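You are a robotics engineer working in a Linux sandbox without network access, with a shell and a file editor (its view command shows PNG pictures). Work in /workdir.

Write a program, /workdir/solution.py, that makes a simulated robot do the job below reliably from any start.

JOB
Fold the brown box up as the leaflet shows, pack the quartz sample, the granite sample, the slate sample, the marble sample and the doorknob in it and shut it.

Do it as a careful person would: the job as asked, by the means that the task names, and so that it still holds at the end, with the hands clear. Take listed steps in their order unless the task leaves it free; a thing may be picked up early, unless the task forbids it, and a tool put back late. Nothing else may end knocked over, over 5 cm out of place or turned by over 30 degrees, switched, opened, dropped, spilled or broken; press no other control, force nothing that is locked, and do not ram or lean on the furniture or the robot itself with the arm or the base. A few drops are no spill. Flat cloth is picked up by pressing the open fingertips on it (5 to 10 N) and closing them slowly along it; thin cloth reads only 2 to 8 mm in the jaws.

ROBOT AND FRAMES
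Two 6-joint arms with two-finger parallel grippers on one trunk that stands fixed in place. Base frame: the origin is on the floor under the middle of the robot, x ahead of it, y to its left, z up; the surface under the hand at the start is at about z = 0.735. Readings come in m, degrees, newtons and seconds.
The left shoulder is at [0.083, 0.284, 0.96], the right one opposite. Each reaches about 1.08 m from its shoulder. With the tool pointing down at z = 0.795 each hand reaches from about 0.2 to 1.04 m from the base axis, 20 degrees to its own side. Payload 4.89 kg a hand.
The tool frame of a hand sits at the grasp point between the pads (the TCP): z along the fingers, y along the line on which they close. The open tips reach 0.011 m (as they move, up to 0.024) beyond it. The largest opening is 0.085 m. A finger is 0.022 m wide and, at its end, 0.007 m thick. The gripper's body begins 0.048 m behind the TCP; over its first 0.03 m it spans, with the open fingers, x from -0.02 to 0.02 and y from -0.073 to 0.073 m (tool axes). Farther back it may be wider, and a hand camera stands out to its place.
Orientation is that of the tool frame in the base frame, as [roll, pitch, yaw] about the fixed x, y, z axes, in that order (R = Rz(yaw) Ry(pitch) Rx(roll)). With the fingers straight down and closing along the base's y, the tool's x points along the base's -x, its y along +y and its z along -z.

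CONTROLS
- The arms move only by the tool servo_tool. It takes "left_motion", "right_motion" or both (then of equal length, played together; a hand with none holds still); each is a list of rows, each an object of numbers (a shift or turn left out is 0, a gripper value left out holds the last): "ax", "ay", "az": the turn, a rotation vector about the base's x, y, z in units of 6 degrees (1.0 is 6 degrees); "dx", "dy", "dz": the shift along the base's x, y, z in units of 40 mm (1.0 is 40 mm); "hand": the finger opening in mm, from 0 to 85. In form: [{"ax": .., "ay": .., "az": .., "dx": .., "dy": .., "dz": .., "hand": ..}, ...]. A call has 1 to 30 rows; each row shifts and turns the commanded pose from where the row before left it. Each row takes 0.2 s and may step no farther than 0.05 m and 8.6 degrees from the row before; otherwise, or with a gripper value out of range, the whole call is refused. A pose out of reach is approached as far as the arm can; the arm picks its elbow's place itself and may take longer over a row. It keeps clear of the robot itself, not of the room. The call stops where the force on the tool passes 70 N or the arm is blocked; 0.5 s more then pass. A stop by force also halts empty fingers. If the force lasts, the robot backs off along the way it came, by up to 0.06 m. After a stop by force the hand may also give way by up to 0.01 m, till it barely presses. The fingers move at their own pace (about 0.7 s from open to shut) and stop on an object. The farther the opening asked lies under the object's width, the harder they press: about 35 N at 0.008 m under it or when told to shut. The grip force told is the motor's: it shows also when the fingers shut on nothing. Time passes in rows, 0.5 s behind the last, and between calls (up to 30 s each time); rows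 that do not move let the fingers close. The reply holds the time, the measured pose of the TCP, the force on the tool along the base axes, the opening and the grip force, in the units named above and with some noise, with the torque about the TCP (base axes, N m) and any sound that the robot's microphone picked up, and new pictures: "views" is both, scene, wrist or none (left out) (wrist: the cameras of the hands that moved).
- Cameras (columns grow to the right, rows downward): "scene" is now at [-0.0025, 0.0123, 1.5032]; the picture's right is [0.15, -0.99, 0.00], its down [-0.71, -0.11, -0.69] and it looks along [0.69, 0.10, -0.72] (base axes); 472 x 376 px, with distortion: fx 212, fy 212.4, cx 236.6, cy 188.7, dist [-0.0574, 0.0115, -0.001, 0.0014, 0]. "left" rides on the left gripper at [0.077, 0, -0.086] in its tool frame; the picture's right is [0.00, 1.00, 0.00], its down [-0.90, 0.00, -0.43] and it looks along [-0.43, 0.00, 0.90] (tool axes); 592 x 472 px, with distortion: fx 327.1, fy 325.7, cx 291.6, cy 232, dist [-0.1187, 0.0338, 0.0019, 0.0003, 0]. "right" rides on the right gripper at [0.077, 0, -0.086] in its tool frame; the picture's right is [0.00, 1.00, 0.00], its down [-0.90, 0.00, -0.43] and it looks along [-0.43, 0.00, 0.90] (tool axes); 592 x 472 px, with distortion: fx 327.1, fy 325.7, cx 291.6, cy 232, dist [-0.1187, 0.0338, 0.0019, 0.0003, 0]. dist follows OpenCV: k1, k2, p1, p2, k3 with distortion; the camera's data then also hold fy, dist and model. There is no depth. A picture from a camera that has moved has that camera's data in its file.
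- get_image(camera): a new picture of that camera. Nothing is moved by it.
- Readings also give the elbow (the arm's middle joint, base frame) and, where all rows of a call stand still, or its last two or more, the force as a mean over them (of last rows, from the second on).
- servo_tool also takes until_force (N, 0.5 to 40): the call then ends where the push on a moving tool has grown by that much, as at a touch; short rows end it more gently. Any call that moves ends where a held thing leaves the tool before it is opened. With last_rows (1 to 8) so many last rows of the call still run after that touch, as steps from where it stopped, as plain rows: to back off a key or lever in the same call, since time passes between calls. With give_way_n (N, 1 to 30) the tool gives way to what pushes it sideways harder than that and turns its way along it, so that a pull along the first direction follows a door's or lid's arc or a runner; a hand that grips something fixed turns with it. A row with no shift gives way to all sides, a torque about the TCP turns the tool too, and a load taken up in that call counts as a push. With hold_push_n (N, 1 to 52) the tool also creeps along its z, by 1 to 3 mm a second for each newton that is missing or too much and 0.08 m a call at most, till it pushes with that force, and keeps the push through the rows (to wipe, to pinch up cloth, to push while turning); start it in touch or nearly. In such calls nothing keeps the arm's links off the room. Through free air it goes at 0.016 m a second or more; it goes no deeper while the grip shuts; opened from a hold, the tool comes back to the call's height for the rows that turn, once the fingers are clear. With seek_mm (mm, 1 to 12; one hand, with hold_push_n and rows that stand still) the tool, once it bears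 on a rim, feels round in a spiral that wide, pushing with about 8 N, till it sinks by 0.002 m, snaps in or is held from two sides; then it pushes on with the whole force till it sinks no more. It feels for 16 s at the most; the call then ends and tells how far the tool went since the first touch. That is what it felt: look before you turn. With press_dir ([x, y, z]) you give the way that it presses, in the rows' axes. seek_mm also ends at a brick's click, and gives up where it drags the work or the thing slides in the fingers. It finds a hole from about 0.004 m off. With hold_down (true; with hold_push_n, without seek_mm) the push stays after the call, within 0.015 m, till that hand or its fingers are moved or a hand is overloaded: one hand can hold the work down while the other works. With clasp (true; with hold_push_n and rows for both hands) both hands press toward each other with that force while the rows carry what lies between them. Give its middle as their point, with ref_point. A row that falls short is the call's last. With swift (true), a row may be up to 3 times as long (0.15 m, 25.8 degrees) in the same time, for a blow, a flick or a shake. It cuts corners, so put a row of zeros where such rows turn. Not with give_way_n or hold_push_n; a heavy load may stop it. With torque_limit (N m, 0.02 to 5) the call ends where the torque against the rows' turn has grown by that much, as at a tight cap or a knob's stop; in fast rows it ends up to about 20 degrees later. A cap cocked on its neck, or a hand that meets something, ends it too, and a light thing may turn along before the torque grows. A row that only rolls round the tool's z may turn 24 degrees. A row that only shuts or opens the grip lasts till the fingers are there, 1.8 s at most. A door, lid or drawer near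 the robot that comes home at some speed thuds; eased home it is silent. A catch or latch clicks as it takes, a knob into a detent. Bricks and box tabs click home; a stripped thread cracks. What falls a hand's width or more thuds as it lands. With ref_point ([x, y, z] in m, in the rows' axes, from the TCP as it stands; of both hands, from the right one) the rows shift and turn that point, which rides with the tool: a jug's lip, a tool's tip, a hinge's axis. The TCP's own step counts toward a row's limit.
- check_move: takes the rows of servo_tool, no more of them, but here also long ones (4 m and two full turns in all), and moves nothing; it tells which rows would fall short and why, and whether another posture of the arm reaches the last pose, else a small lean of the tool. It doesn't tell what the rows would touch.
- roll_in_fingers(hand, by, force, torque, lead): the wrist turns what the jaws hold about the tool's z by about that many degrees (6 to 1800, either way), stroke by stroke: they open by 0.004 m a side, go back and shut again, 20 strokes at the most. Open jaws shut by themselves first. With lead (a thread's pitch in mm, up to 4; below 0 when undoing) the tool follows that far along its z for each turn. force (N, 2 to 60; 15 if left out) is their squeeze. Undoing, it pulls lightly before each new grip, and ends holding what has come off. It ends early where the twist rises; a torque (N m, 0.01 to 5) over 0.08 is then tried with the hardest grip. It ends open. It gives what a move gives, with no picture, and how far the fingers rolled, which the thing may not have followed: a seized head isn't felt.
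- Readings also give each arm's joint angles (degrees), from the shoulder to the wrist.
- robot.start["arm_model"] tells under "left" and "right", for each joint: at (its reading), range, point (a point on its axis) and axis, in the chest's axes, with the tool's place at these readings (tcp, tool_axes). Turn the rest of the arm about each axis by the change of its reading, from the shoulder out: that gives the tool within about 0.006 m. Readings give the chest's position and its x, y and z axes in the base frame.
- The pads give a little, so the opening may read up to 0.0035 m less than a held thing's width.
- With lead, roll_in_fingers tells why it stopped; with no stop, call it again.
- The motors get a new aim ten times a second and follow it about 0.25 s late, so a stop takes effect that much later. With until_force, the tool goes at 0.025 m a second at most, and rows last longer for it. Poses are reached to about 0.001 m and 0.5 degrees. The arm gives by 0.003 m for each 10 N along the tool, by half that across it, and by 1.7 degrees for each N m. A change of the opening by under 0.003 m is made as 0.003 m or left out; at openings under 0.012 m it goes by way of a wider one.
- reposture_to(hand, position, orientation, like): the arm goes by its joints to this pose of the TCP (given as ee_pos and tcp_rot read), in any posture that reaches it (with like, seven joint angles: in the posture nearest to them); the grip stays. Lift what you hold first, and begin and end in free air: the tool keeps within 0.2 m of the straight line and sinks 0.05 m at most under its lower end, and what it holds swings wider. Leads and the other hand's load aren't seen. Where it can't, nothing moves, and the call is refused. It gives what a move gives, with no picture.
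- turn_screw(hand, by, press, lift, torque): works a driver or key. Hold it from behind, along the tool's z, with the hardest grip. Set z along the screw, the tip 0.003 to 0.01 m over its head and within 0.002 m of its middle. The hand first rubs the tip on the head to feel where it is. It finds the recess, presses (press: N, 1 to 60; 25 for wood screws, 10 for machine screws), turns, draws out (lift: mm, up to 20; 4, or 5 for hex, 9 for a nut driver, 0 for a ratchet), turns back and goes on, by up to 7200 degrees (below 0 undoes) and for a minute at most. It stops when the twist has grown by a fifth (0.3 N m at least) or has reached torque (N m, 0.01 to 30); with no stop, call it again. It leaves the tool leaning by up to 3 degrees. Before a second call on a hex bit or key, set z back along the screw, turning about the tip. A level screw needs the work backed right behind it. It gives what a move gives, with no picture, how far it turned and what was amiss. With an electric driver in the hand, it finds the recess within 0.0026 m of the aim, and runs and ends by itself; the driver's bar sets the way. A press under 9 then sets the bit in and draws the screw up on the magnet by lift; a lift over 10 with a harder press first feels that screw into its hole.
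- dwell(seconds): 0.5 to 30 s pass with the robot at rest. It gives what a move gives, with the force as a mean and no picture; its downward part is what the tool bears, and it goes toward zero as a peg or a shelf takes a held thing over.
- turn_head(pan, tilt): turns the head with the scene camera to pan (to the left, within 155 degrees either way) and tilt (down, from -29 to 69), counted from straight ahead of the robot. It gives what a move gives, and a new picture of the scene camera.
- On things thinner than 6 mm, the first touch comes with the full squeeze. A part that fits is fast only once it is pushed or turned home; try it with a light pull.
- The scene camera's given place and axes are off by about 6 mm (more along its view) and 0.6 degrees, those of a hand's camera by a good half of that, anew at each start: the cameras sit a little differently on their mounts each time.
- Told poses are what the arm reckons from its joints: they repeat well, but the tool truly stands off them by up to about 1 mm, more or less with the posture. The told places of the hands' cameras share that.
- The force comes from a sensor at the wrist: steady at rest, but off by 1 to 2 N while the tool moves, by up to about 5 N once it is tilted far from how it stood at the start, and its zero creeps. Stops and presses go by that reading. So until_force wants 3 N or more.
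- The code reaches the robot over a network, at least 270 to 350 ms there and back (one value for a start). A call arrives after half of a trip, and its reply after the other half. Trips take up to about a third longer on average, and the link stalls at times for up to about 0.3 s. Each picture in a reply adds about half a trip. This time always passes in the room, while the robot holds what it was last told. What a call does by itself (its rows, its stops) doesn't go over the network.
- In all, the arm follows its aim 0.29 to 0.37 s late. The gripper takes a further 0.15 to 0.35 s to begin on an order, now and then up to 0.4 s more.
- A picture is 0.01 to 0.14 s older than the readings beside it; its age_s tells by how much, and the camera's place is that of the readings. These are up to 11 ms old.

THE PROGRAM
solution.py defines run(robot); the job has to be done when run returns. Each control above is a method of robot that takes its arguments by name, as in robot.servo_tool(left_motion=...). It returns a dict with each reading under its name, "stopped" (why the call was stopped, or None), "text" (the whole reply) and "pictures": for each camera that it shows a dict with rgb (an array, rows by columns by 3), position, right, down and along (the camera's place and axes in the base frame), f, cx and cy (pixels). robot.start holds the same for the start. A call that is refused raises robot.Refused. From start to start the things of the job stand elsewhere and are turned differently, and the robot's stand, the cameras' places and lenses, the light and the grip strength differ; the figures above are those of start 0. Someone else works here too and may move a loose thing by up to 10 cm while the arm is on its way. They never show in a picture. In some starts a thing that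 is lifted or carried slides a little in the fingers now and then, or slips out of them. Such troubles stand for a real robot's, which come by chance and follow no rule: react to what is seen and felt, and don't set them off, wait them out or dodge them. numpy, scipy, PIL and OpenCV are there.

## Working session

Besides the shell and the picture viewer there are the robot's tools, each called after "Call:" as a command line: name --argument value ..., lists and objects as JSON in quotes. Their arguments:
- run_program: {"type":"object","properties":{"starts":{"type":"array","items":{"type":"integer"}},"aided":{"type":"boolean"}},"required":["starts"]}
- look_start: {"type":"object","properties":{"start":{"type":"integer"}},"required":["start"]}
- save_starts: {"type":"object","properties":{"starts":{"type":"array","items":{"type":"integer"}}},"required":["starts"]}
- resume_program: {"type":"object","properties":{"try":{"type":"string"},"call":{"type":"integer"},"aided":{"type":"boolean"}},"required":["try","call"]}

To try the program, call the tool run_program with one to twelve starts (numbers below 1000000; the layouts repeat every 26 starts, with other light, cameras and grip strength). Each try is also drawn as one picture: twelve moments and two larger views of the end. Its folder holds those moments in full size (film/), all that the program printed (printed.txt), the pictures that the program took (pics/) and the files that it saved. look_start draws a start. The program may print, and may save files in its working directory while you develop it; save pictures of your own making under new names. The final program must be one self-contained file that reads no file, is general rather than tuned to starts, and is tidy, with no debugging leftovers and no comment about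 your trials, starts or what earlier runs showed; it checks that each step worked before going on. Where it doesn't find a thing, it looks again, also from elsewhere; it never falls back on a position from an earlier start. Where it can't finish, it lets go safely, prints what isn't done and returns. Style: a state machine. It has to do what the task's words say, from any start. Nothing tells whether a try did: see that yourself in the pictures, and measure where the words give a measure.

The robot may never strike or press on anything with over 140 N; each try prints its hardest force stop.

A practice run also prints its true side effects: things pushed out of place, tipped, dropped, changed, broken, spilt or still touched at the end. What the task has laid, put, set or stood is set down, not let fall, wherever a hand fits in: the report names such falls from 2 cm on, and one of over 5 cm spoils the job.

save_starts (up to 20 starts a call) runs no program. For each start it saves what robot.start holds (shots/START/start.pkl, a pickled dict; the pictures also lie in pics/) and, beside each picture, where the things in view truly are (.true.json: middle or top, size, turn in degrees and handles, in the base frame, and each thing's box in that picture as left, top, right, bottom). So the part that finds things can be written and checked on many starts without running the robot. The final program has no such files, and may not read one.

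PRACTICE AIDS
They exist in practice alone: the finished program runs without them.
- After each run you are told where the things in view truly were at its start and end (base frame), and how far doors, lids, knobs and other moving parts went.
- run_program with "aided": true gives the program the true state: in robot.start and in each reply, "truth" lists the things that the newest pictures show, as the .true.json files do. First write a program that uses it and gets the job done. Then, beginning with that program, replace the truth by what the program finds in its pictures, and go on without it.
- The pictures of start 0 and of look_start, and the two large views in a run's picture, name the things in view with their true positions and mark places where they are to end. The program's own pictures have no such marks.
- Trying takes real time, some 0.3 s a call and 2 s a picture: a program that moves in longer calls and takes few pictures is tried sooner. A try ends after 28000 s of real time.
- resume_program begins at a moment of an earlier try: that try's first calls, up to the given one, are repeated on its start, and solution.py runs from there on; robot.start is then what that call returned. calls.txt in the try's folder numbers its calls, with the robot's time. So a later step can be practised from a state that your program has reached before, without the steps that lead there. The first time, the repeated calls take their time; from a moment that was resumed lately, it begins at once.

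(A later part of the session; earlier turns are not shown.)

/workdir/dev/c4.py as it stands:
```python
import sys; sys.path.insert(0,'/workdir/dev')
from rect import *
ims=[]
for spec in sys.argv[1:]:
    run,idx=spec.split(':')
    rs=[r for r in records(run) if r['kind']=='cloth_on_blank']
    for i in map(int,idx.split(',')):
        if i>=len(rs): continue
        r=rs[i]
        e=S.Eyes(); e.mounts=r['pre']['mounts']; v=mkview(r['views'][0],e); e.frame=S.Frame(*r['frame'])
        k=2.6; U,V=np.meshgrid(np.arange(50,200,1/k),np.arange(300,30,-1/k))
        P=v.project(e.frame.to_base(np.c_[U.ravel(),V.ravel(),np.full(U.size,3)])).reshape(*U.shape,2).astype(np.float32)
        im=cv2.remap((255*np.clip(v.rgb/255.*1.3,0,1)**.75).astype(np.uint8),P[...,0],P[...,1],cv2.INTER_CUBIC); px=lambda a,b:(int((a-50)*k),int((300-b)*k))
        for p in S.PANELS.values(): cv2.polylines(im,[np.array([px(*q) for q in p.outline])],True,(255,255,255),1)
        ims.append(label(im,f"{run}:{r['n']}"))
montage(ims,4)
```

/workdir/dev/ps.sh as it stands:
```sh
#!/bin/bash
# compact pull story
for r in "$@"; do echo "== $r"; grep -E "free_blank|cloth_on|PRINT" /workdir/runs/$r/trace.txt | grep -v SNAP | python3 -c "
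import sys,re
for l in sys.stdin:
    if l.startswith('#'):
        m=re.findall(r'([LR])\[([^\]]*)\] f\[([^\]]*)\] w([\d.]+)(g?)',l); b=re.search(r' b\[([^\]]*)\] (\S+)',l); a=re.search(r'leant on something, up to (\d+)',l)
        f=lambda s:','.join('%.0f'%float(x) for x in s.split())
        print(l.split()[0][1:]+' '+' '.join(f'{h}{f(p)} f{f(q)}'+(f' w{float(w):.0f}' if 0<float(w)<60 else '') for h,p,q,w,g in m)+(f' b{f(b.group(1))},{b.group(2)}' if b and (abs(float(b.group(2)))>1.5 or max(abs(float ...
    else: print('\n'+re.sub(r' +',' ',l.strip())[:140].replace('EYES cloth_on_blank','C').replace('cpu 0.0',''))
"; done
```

```bash
cd /workdir; dev/ps.sh 051_start{140,166,192,178,204,230,154,180} | grep -v "PRINT END" | sed 's/[0-9]* L[0-9]*,[0-9]*,\(2[0-9][0-9]\|1[01][0-9]\|7[0-9]\) [^;]*; //g' | cut -c1-900; python3 dev/c4.py 051_start{140,166,192,178,204,230,154,180}:2
```

```text
== 051_start140

C ['1 d30 [ 85.2 195. ] [121.2 201. ]', '-1 d30 [97.2 93.4] [133.2 87. ]'] [[1.066, 0.355, 0.768]] 
11 R-15,-20,10 f0,2,3; 12 R-15,-20,8 f-12,-7,47; 13 L142,87,35 f-0,-1,0; 14 L142,88,13 f0,-1,2; 15 L142,88,11 f-1,-0,8; 16 L145,85,11 f3,-4,8 w7; 17 L146,77,12 f6,13,3 w6 b7,3,-0.6; 18 L148,70,13 f11,18,3 w7 b8,1,-1.8; 19 L151,62,14 f12,18,4 w7 b10,-1,-4.0; 20 L153,60,12 f-0,-3,2 w6 b7,-4,-5.3; 
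PRINT Trouble while trying to free_blank: stopped in row 3 (right hand): the force on the tool passed its limit at 70 N (the readings are fr
21 L153,61,12 f0,-2,2 w6 b7,-3,-5.0; 22 L153,61,12 f0,-1,2 w16 b7,-3,-5.0; 
C ['1 d36 [ 79.2 196. ] [115.2 223. ]', '-1 d32 [95.8 81.2] [131.8 77. ]'] [] 
29 R-10,-18,112 f-1,1,-1; 30 L9,206,7 f0,-0,0 R10,-105,8 f-1,1,1; 31 L-26,206,4 f4,0,9 R-25,-105,6 f3,0,9 b-29,4,0.5; 33 R3,-105,73 f0,1,-0; 
C ['1 d26 [ 89.2 196.6] [125.2 217. ]', '-1 d30 [98. 82.] [134. 81.]'] [] 

== 051_start166

C ['1 d30 [ 85.3 194.7] [121.3 201. ]', '-1 d30 [97.1 93. ] [133.1 87. ]'] [[1.066, 0.355, 0.768]] 
6 R-14,-20,10 f0,1,2; 7 R-14,-20,8 f-11,-7,46; 8 L141,87,36 f-0,-0,-0; 9 L141,88,12 f-0,-0,2; 10 L142,88,10 f-1,0,7; 11 L144,83,10 f-4,-7,8 w11 b6,-2,1.6; 12 L139,80,14 f17,15,3 w9 b6,-1,1.7; 13 L138,75,14 f16,22,4 w9; 14 L138,70,15 f-1,-3,3 w8 b2,-6,-0.4; 
PRINT Trouble while trying to free_blank: stopped in row 2 (right hand): the force on the tool passed its limit at 70 N (the readings are fr
15 L138,71,15 f-0,-2,4 w8; 16 L138,71,17 f1,0,2 w18; 
C ['1 d30 [ 85.2 194. ] [121.2 207. ]', '-1 d28 [99.5 82.3] [135.5 79. ]'] [] 
20 R-6,-16,113 f0,2,-1; 21 L9,206,8 f-0,-1,1 R11,-106,8 f0,1,2; 22 L-25,206,4 f5,-0,11 R-25,-105,6 f4,2,8 b-28,-2,0.8; 24 R3,-106,72 f0,1,-1; 
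C ['1 d20 [ 95.3 192.7] [131.3 207. ]', '-1 d22 [105.3 92.8] [141.3 81. ]'] [] 

== 051_start192

C ['1 d32 [ 83.6 194.8] [119.6 199. ]', '-1 d30 [97.3 92.7] [133.3 87. ]'] [[1.066, 0.355, 0.768]] 
11 R-16,-20,10 f1,-0,2; 12 R-15,-20,8 f-10,-8,47; 13 L137,79,36 f0,1,0 w50; 14 L137,78,14 f0,1,2 w50; 15 L137,79,13 f0,1,7 w51; 16 L140,79,13 f4,2,8 w6; 17 L147,65,11 f-2,3,2 w4; 18 L157,49,10 f-1,2,0 w4; 19 L160,45,10 f-0,2,1 w4; 20 L172,33,10 f-2,2,0 w4; 21 L184,21,11 f-3,4,1 w4; 22 L194,12,10 f-4,6,2 w4; 23 L180,70,20 f-0,-0,-0 w4; 24 L177,71,24 f0,0,-0; 26 R-13,-20,64 f1,-0,1; 
C ['1 d28 [ 87.1 185.6] [123.1 215. ]', '-1 d20 [107.2 82. ] [143.2 75. ]'] [] 
32 L9,206,7 f-0,0,-0 R10,-105,7 f2,-0,1; 33 L-26,205,4 f4,0,10 R-24,-106,6 f5,-1,10 b-32,4,1.7; 35 R3,-105,74 f1,-1,1 b-3,4,2.1; 
C ['-1 d20 [107.3 85. ] [143.3 75. ]'] [] 

== 051_start178

C ['1 d44 [ 71.3 196.7] [107.3 213. ]', '-1 d36 [91.4 97.2] [127.4 93. ]'] [[1.016, 0.354, 0.768]] 
9 R-15,-20,10 f1,-0,1; 10 R-15,-19,8 f-8,-9,46; 11 L136,93,35 f0,-0,2; 12 L136,93,14 f1,-0,4; 13 L136,93,13 f1,-0,6; 14 L138,92,12 f2,-2,8 w8; 15 L138,78,14 f2,6,3 w7; 16 L142,68,14 f2,-0,2 w7 b-1,-4,-3.0; 
PRINT Trouble while trying to free_blank: stopped in row 4 (right hand): the force on the tool passed its limit at 70 N (the readings are fr
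17 L142,68,13 f1,0,3 w7 b-1,-4,-2.9; 18 L142,68,13 f0,-0,3 w17 b-2,-5,-3.0; 
C ['1 d46 [ 69.2 197.6] [105.2 223. ]', '-1 d36 [91.2 96.8] [127.2 93. ]'] [] 
24 R-12,-18,112 f1,-0,-1; 25 L10,205,8 f0,-0,1 R10,-105,8 f0,-1,-0; 26 L-26,206,4 f4,-0,10 R-24,-105,6 f5,-0,10 b-37,2,1.5; 28 R3,-105,72 f0,-0,-1 b-7,2,1.3; 
C ['1 d42 [ 73.1 196. ] [109.1 227. ]', '-1 d36 [91.2 98.8] [127.2 93. ]'] [] 

== 051_start204

C ['1 d44 [ 71.3 196.3] [107.3 215. ]', '-1 d36 [91.2 96.8] [127.2 91. ]'] [[1.016, 0.354, 0.768]] 
8 R-16,-19,10 f-0,1,2; 9 R-15,-19,9 f-8,-8,48; 10 L134,91,36 f-1,-0,0; 11 L135,92,14 f-1,0,2; 12 L135,92,12 f-0,1,8; 13 L138,89,12 f1,-3,8 w8; 14 L131,78,14 f6,5,5 w7; 15 L128,74,16 f11,12,4 w8; 16 L125,71,16 f14,20,4 w8; 17 L124,60,17 f10,20,5 w9 b-3,-6,-1.6; 18 L122,49,19 f6,14,8 w7 b-2,-6,-1.9; 19 L123,43,19 f7,20,8 w8 b-2,-7,-2.6; 20 L130,38,17 f2,0,3 w6 b-3,-11,-6.0; 
PRINT Trouble while trying to free_blank: stopped in row 3 (right hand): the force on the tool passed its limit at 70 N (the readings are fr
21 L130,38,16 f1,0,2 w6 b-5,-12,-6.0; 22 L129,38,16 f0,-0,1 w16 b-6,-12,-6.3; 
C ['1 d52 [ 63.5 197. ] [ 99.5 225. ]', '-1 d38 [89.6 83.8] [125.6 67. ]'] [] 
27 R-9,-16,112 f0,1,-1; 28 L10,204,7 f-1,-0,0 R10,-105,8 f-0,1,-1; 29 L-25,205,4 f3,-1,11 R-23,-106,7 f5,-0,10 b-36,-3,1.0; 31 R4,-106,73 f0,1,-1; 
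C ['1 d46 [ 69.3 193.6] [105.3 221. ]', '-1 d40 [88. 80.3] [124. 69.]'] [] 

== 051_start230

C ['1 d44 [ 71.3 196.7] [107.3 213. ]', '-1 d36 [91.4 97.2] [127.4 93. ]'] [[1.016, 0.354, 0.768]] 
10 R-15,-20,10 f-1,-1,3; 11 R-15,-20,9 f-10,-10,47; 12 L129,85,36 f-0,1,0 w50; 13 L130,86,13 f-1,1,2 w50; 14 L130,85,12 f-1,0,7 w51; 15 L132,86,12 f0,3,8 w7; 16 L140,71,12 f-1,3,3 w7; 17 L148,54,10 f-1,2,1 w4; 18 L154,45,10 f-3,3,1 w4; 19 L165,33,9 f-4,5,1 w4; 20 L178,20,9 f-4,4,1 w4; 21 L188,11,9 f-6,6,1 w4; 22 L175,69,18 f-1,-0,-1 w4; 23 L173,69,23 f-1,0,-0; 25 R-13,-20,65 f-0,-1,0 b4,-6,-1.4; 
C ['1 d46 [ 69.2 198. ] [105.2 223. ]', '-1 d12 [115.6 91.2] [151.6 81. ]'] [] 
30 L10,205,8 f-0,0,0 R10,-106,8 f-0,-0,2 b2,-7,-0.6; 31 L-25,205,4 f2,-0,10 R-24,-105,6 f4,-1,10 b-31,-6,-0.3; 33 R3,-105,74 f-0,-0,0 b0,-6,-1.1; 
C ['1 d42 [ 73.2 196.2] [109.2 229. ]', '-1 d12 [115.4 92.3] [151.4 91. ]'] [] 

== 051_start154

C ['1 d46 [ 68.4 228.6] [104.4 271. ]'] [] 
6 R-25,20,10 f-1,-2,5; 7 R-25,21,9 f-4,-12,49; 8 L104,271,36 f1,1,-0; 9 L105,272,10 f-0,1,1; 10 L104,270,8 f0,-0,7; 11 L106,268,8 f-2,-5,7 w6; 12 L90,276,9 f4,-2,1 w4; 13 L75,281,12 f7,-2,0 w4 b-6,3,1.6; 14 L64,286,13 f8,-3,-0 w4 b-7,4,2.3; 15 L62,303,12 f0,-7,-0 w4 b-7,4,2.3; 16 L63,316,11 f-1,-18,0 w4 b-6,4,2.3; 17 L64,327,11 f1,-12,-0 w4 b-6,5,2.4; 18 L64,331,11 f2,-16,-1 w4 b-6,5,2.4; 19 L71,334,11 f-2,-18,-0 w4 b-6,5,2.5; 20 L79,337,11 f-4,-18,-0 w4 b-6,6,2.4; 21 L86,339,10 f-8,-23,0 w4 b-6,7,2.1; 22 L95,338,10 f-10,-21,-0 w4 b-5,8,1.5; 23 L146,280,18 f-11,0,-1 w3 b-1,4,-1.6; 24 L142,281,22 f-0,1,0 b-1,4,-1.6; 26 R-20,23,66 f-1,-2,1 b0,-0,-4.6; 
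C ['1 d28 [ 87.3 234.6] [123.3 283. ]', '-1 d2 [113. 133.] [149. 151.]'] [] 
29 L10,205,7 f0,-0,1 R10,-104,8 f-0,-1,2; 30 L-25,206,4 f3,1,10 R-25,-104,7 f3,-1,10 b-39,3,0.4; 32 R3,-104,75 f-1,-1,1 b-9,3,0.1; 
C ['1 d22 [ 81.5 249.5] [117.5 299. ]'] [] 

== 051_start180

C ['1 d48 [ 67.2 228.4] [103.2 271. ]'] [] 
8 R-25,20,10 f-1,-1,3; 9 R-25,20,9 f-4,-12,48; 10 L92,250,35 f0,0,-0 w56; 11 L92,250,7 f-0,0,1 w56; 12 L92,250,6 f-0,-1,8 w57; 13 L94,252,8 f-0,0,3 w32; 14 L102,267,8 f-1,-3,1 w32 b3,10,0.7; 15 L108,284,10 f-2,-3,0 w32 b9,21,1.6; 16 L115,301,11 f-1,-2,-0 w32 b15,34,1.9; 17 L122,317,12 f-1,-3,-1 w32 b21,45,1.9; 18 L130,334,14 f-0,-2,-0 w31 b29,62,1.9; 19 L136,350,16 f0,-0,-0 w31 b29,62,2.1; 20 L142,364,17 f0,-0,-0 w31 b29,62,2.1; 21 L151,275,21 f-0,1,0 w31 b29,62,1.7; 22 L149,275,26 f-0,1,-0 b29,61,1.5; 24 R-23,23,96 f-0,-1,2 b30,59,0.2; 
C ['1 d46 [ 69. 229.] [105. 263.]', '-1 d20 [107.4 93.9] [143.4 97. ]'] [] 
29 L10,203,7 f1,-0,0 R10,-105,7 f-0,-1,3; 30 L-25,204,4 f2,0,10 R-25,-105,6 f4,-1,9 b-35,3,0.5; 32 R3,-105,75 f0,-1,1; 
C ['1 d42 [ 73.4 227.7] [109.4 267. ]'] [] 
```

View /workdir/dev/t.png

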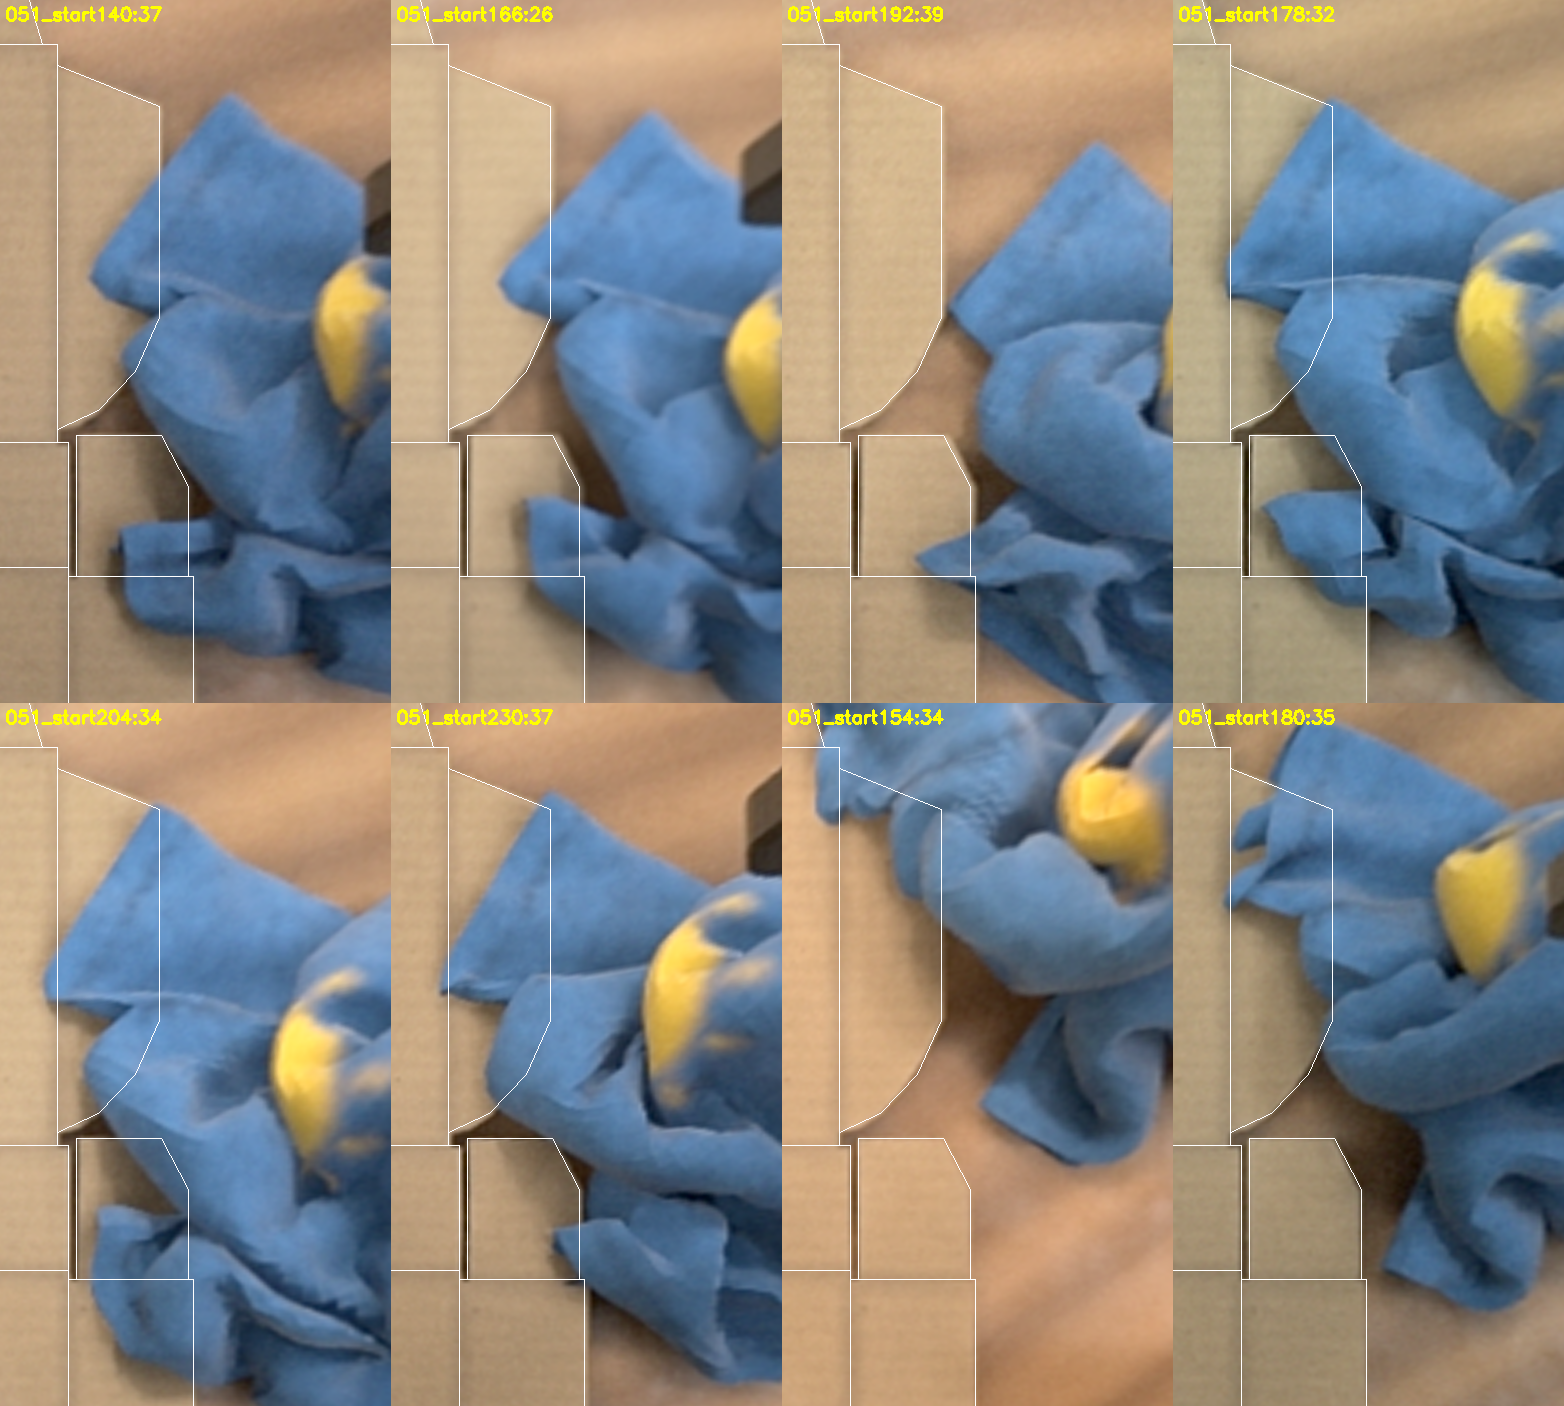

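```bash
cd /workdir && wc -l dev/src/*.py
```

```text
  142 dev/src/a_base.py
  211 dev/src/b_hands.py
  544 dev/src/c_vision.py
  289 dev/src/d_moves.py
  607 dev/src/e_job.py
 1793 total
```

```bash
cd /workdir && cat dev/src/a_base.py dev/src/b_hands.py
```

```text
"""Fold the flat brown box, pack the four samples and the doorknob in it and shut it.

Lengths are in millimetres and angles in degrees. Most poses are given in the box frame: its origin is on the
table under the middle of the box's base, u points away from the robot, v toward the lid and z up.

Card springs back, so every crease is bent well past its right angle while the other hand holds the work down.
After each step a hand camera measures where the box is and how its panels stand.
"""
from collections import Counter, namedtuple
from contextlib import contextmanager
from itertools import product
import re
import weakref

import cv2
import numpy as np
from scipy import ndimage, optimize
from scipy.spatial import KDTree
from scipy.spatial.transform import Rotation

X, Y, Z = np.eye(3)
HANDS = ('left', 'right')
TABLE_Z = 735.0


class Setback(Exception):
    """A step could not be carried out."""


def sin(angle):
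    return np.sin(np.radians(angle))


def cos(angle):
    return np.cos(np.radians(angle))


def vec(*parts):
    return np.array(parts, float)


def turned(axis, angle):
    return Rotation.from_rotvec(np.asarray(axis) * np.radians(angle)).as_matrix()


def wrapped(angle, period=360):
    return (angle + period / 2) % period - period / 2


# ------------------------------------------------------------------ the box

CARD = 3.0
WALL_TOP = 51.0
Panel = namedtuple('Panel', 'parent hinge out outline')


def both_halves(half):
    return half + [(-u, v) for u, v in reversed(half)]


def cut_pattern():
    """Each panel's parent, a point of its crease, the way it extends from there and its outline, all laid flat."""
    panels = {
        'base': Panel(None, (0, 0), (0, 1), both_halves([(76.5, -81.6), (76.5, 81.6)])),
        'front wall': Panel('base', (0, -81.6), (0, -1), both_halves([(76.5, -81.6), (76.5, -129.8)])),
        'wall top': Panel('front wall', (0, -129.8), (0, -1), both_halves([(73.5, -129.8), (73.5, -136.6)])),
        'inner wall': Panel('wall top', (0, -136.6), (0, -1), both_halves(
            [(73.5, -136.6), (70.5, -183), (58, -183), (58, -185.7), (25, -185.7), (25, -183)])),
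        'back wall': Panel('base', (0, 81.6), (0, 1), both_halves([(76.5, 81.6), (76.5, 129.7)])),
        'lid': Panel('back wall', (0, 129.7), (0, 1), both_halves([(72, 129.7), (72, 282.8)])),
        'flap': Panel('lid', (0, 282.8), (0, 1), both_halves([(66.5, 282.8), (55.5, 321.5)])),
    }
    for name, s in (('near', -1), ('far', 1)):
        side = f'{name} side'
        for panel, parent, (u, v), (du, dv), outline in (
                (side, 'base', (76.5, 0), (1, 0), [(76.5, -78.3), (124.5, -78.3), (124.5, 78.3), (76.5, 78.3)]),
                (f'{name} front ear', side, (76.5, -78.3), (0, -1),
                 [(79.5, -78.3), (79.5, -138.5), (112, -138.5), (122.5, -119), (122.5, -78.3)]),
                (f'{name} back ear', side, (76.5, 78.3), (0, 1),
                 [(79.5, 78.3), (79.5, 132.5), (112, 132.5), (122.5, 113), (122.5, 78.3)]),
                (f'{name} wing', 'lid', (72, 235), (1, 0),
                 [(72, 135), (88, 142), (102, 157), (111.5, 178), (111.5, 259), (72, 275)])):
            panels[panel] = Panel(parent, (s * u, v), (s * du, dv), [(s * a, b) for a, b in outline])
    return panels


PANELS = cut_pattern()


def reach_of(name):
    """How far a panel extends from its crease."""
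    panel = PANELS[name]
    return max(np.subtract(corner, panel.hinge) @ panel.out for corner in panel.outline)


class Crease(namedtuple('Crease', 'point out up')):
    """A point of a crease, and the panel's direction and inner normal before it is bent."""

    def direction(self, angle):
        return self.out * cos(angle) + self.up * sin(angle)

    def normal(self, angle):
        return self.up * cos(angle) - self.out * sin(angle)

    def back(self, angle, radius):
        """The point on the panel's outer face at this distance from the crease."""
        return self.point + radius * self.direction(angle) - CARD / 2 * self.normal(angle)

    def moved(self, shift):
        return self._replace(point=self.point + shift)


def placing(name, angles):
    """The turn and shift that take a panel from the flat pattern to where it stands, in the box frame."""
    panel = PANELS[name]
    if panel.parent is None:
        return np.eye(3), np.zeros(3)
    turn, shift = placing(panel.parent, angles)
    bend = turned(np.cross(vec(*panel.out, 0), Z), angles.get(name, 0))
    hinge = vec(*panel.hinge, CARD / 2)
    return turn @ bend, shift + turn @ (hinge - bend @ hinge)


def crease_of(name, angles=None):
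    panel = PANELS[name]
    turn, shift = placing(panel.parent, angles or {})
    return Crease(turn @ vec(*panel.hinge, CARD / 2) + shift, turn @ vec(*panel.out, 0), turn @ Z)


class Frame(namedtuple('Frame', 'x y yaw')):
    """A frame that lies on the table."""

    @property
    def axes(self):
        return turned(Z, self.yaw)

    def to_base(self, points):
        return np.asarray(points) @ self.axes.T + vec(self.x, self.y, TABLE_Z)

    def from_base(self, points):
        return (np.asarray(points) - vec(self.x, self.y, TABLE_Z)) @ self.axes


# ------------------------------------------------------------------ the hands

Pose = namedtuple('Pose', 'tip axes opening', defaults=[0])
DOWN = turned(Y, 180)
STILL = {'dx': 0.0}
FINGER_HALF_WIDTH = 11.0
FINGER_HALF_THICKNESS = 7.0
GIVE = 0.45                 # how far the arm yields to a push, per newton
DRAG_LAG = 4.5              # how far a dragging hand moves before the card follows
SHUT_FINGERS = np.array([(x, side * np.interp(depth, [0, 25, 60], [6.5, 7.5, 28]), -depth)
                         for x in (-FINGER_HALF_WIDTH, FINGER_HALF_WIDTH) for side in (-1, 1) for depth in range(50)])


def leaning(right=0, back=0, yaw=0):
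    """Fingers down, the wrist leaning to the right (-v) and back toward the robot (-u); yaw turns all of it."""
    return turned(Z, yaw) @ turned(Y, -back) @ turned(X, right) @ DOWN


def finger_reach(opening):
    """How far the fingertips reach beyond the TCP: they swing on an arc."""
    return np.sqrt(57.5 ** 2 - (min(opening, 85) / 2 - 5.5) ** 2) - 33


def finger_at(point, axes, opening, side):
    """The pose that puts the tip of one finger (on side +-1 of the tool's y) at this point."""
    return Pose(point - side * opening / 2 * axes[:, 1], axes, opening)


def finger_hull(pose):
    """Points in and on both fingers, which thicken toward the gripper's body."""
    depths = np.arange(0, 62, 3)
    points = [(x, side * (pose.opening / 2 + share * thickness), -depth)
              for depth, thickness in zip(depths, np.interp(depths, (8, 12, 34, 41), (6.5, 11.5, 11.5, 31)))
              for x, side, share in product((-FINGER_HALF_WIDTH, 0, FINGER_HALF_WIDTH), (-1, 1), (0, 0.33, 0.67, 1))]
    return pose.tip + points @ pose.axes.T


def shifted(pose, u=0, v=0, z=0):
    return pose._replace(tip=pose.tip + vec(u, v, z))


def at_height(pose, z):
    return pose._replace(tip=vec(*pose.tip[:2], z))


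class Hands:
    """Moves the fingertips along paths that are given in a frame on the table."""

    def __init__(self, robot):
        self.robot, self.reply, self.frame = robot, robot.start, Frame(0, 0, 0)
        self.aim, self.told_opening, self.clicks = {}, {}, 0
        for hand in HANDS:
            self.aim[hand] = self.tcp(hand)
            self.told_opening[hand] = min(round(self.opening(hand)), 85)

    def call(self, control, **arguments):
        self.reply = getattr(self.robot, control)(**arguments)
        self.clicks += sum(line.count('click') for line in self.reply['text'].splitlines() if line.startswith('heard'))
        return self.reply

    def tcp(self, hand):
        axes = Rotation.from_euler('xyz', self.reply[hand + '_tcp_rot'], degrees=True).as_matrix()
        return 1000 * np.array(self.reply[hand + '_ee_pos']), axes

    def opening(self, hand):
        return 1000 * self.reply[hand + '_opening']

    def grips(self, hand):
        return self.reply[hand + '_gripper_force'] > 10 and self.opening(hand) > 4

    def force(self, hand):
        return np.array(self.reply[hand + '_ft_force']) @ self.frame.axes

    def pose(self, hand):
        """Where the hand is, with the opening that it was last told."""
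        position, axes = self.tcp(hand)
        opening = self.told_opening[hand]
        tip = self.frame.from_base(position + finger_reach(opening) * axes[:, 2])
        return Pose(tip, self.frame.axes.T @ axes, opening)

    def target(self, pose):
        axes = self.frame.axes @ pose.axes
        return self.frame.to_base(pose.tip) - finger_reach(pose.opening) * axes[:, 2], axes

    def rows(self, paths, step, turn):
        """Rows that take the hands through their paths in step, and the row at which each waypoint is reached."""
        legs = {}
        for hand, path in paths.items():
            stops = [self.aim[hand]] + [self.target(pose) for pose in path]
            legs[hand] = [(b[0] - a[0], Rotation.from_matrix(b[1] @ a[1].T).as_rotvec(degrees=True))
                          for a, b in zip(stops, stops[1:])]
        counts = np.max([[max(1, np.linalg.norm(shift) / step, np.linalg.norm(spin) / turn) for shift, spin in leg]
                         for leg in legs.values()], axis=0)
        counts = np.ceil(counts).astype(int)
        rows = {hand: [] for hand in paths}
        for hand, path in paths.items():
            opening = self.told_opening[hand]
            for pose, (shift, spin), count in zip(path, legs[hand], counts):
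                row = dict(zip(('dx', 'dy', 'dz', 'ax', 'ay', 'az'), (np.r_[shift / 40, spin / 6] / count).tolist()))
                first = row if pose.opening == opening else dict(row, hand=float(pose.opening))
                rows[hand] += [first] + [row] * (count - 1)
                opening = pose.opening
        return rows, np.cumsum(counts)

    def play(self, rows, options):
        """Returns None if all rows ran as asked, else the number of the row in which they stopped, and why."""
        total = len(next(iter(rows.values())))
        for first in range(0, total, 30):
            motions = {hand + '_motion': part[first:first + 30] for hand, part in rows.items()}
            reply = self.call('servo_tool', **motions, **options)
            if reply['stopped']:
                row = re.search(r'row (\d+)', reply['stopped'])
                return first + (int(row.group(1)) if row else 1), reply['stopped']
            if 'out of reach' in reply['text']:
                return first + 30, 'out of reach'
        return None

    def move(self, step=45, turn=8, rest=0, carrying=False, touch=None, **paths):
        """Runs through the hands' waypoints; returns False if a touch or the loss of the load ended it early."""
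        for _ in range(4):
            rows, ends = self.rows(paths, step, turn)
            stop = self.play({hand: part + [STILL] * rest for hand, part in rows.items()},
                             {'until_force': touch} if touch else {})
            if stop is None:
                for hand, path in paths.items():
                    self.aim[hand], self.told_opening[hand] = self.target(path[-1]), path[-1].opening
                return True
            row, reason = stop
            leg = min(np.searchsorted(ends, row), len(ends) - 1)
            for hand, path in paths.items():
                self.aim[hand], self.told_opening[hand] = self.tcp(hand), path[leg].opening
            if 'held thing' in reason:
                if carrying and not all(map(self.grips, paths)):
                    return False
            elif reason != 'out of reach':
                if touch and 'limit' not in reason:
                    return False
                break
            paths = {hand: path[leg:] for hand, path in paths.items()}
        raise Setback(reason)

    def go(self, hand, *path, **how):
        return self.move(**{hand: path}, **how)

    def settle(self, hand, *path, **how):
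        """A move that ends at rest in free air, where the aim can be set right after a press."""
        self.go(hand, *path, rest=1, **how)
        if np.linalg.norm(self.aim[hand][0] - self.tcp(hand)[0]) > 1.5:
            self.aim[hand] = self.tcp(hand)

    def rise(self, hand, height):
        pose = self.pose(hand)
        self.settle(hand, at_height(pose, max(pose.tip[2], height)))

    def grip(self, hand, opening):
        self.call('servo_tool', **{hand + '_motion': [{'hand': float(opening)}]})
        self.told_opening[hand] = opening
        return self.opening(hand)

    def wait(self, seconds):
        if seconds:
            self.call('dwell', seconds=seconds)

    def hold_down(self, hand, newtons=35):
        """Presses down from just above the card and keeps pressing until this hand moves again."""
        self.call('servo_tool', **{hand + '_motion': [STILL] * 6},
                  hold_push_n=newtons, hold_down=True, press_dir=[0, 0, -1])
        self.bear(hand)
        if self.force(hand)[2] < 0.7 * newtons - 2:
            raise Setback(f'the {hand} hand does not bear on anything')

    def gather(self, hand, newtons=8):
        """Presses the open fingertips on cloth and closes them slowly along it."""
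        self.hold_down(hand, newtons)
        openings = [*np.arange(self.told_opening[hand] - 6, 12, -6), 0, 0, 0, 0]
        self.call('servo_tool', **{hand + '_motion': [{'hand': float(opening)} for opening in openings]},
                  hold_push_n=newtons, press_dir=[0, 0, -1])
        self.told_opening[hand] = 0
        self.bear(hand)

    def drag(self, goal, newtons=10, **presses):
        """Presses the fingertips on the card below them and slides it along until the frame lies at the goal."""
        start, change = np.array(self.frame), np.subtract(goal, self.frame)
        count = int(np.clip(max(np.hypot(*change[:2]) / 7, abs(change[2]) / 1.5), 3, 21))
        stops = [Frame(*(start + share * change)) for share in np.linspace(0, 1, count + 1)[1:]]
        paths = {hand: [pose._replace(tip=self.frame.from_base(stop.to_base(pose.tip)),
                                      axes=self.frame.axes.T @ stop.axes @ pose.axes) for stop in stops]
                 for hand, pose in presses.items()}
        for hand, path in paths.items():
            travel = path[-1].tip - presses[hand].tip
            path.append(shifted(path[-1], *travel * (0.07 + DRAG_LAG / (np.linalg.norm(travel) + 0.5))))
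        rows, _ = self.rows(paths, 45, 8)
        self.call('servo_tool', **{hand + '_motion': [STILL] * 6 + rows[hand] + [STILL] * 2 for hand in rows},
                  hold_push_n=newtons, press_dir=[0, 0, -1])
        self.frame = goal
        for hand in presses:
            self.bear(hand)

    def bear(self, hand):
        """Takes note that a press has left the arm's aim below the place where its hand is."""
        position, axes = self.tcp(hand)
        self.aim[hand] = position - GIVE * self.force(hand)[2] * Z, axes

    def picture(self, hand):
        """A picture from the hand's camera; with a grainy camera, the mean of several."""
        picture = self.robot.get_image(camera=hand)['pictures'][hand]
        rgb = picture['rgb'].astype(np.float32)
        grain = np.median(np.abs(rgb - cv2.GaussianBlur(rgb, (0, 0), 1.5))[:250]) / rgb[:250].mean()
        more = [self.robot.get_image(camera=hand)['pictures'][hand]['rgb'] for _ in range(min(3, int(8000 * grain ** 2)))]
        return dict(picture, rgb=np.mean([rgb] + more, axis=0, dtype=np.float32))
```

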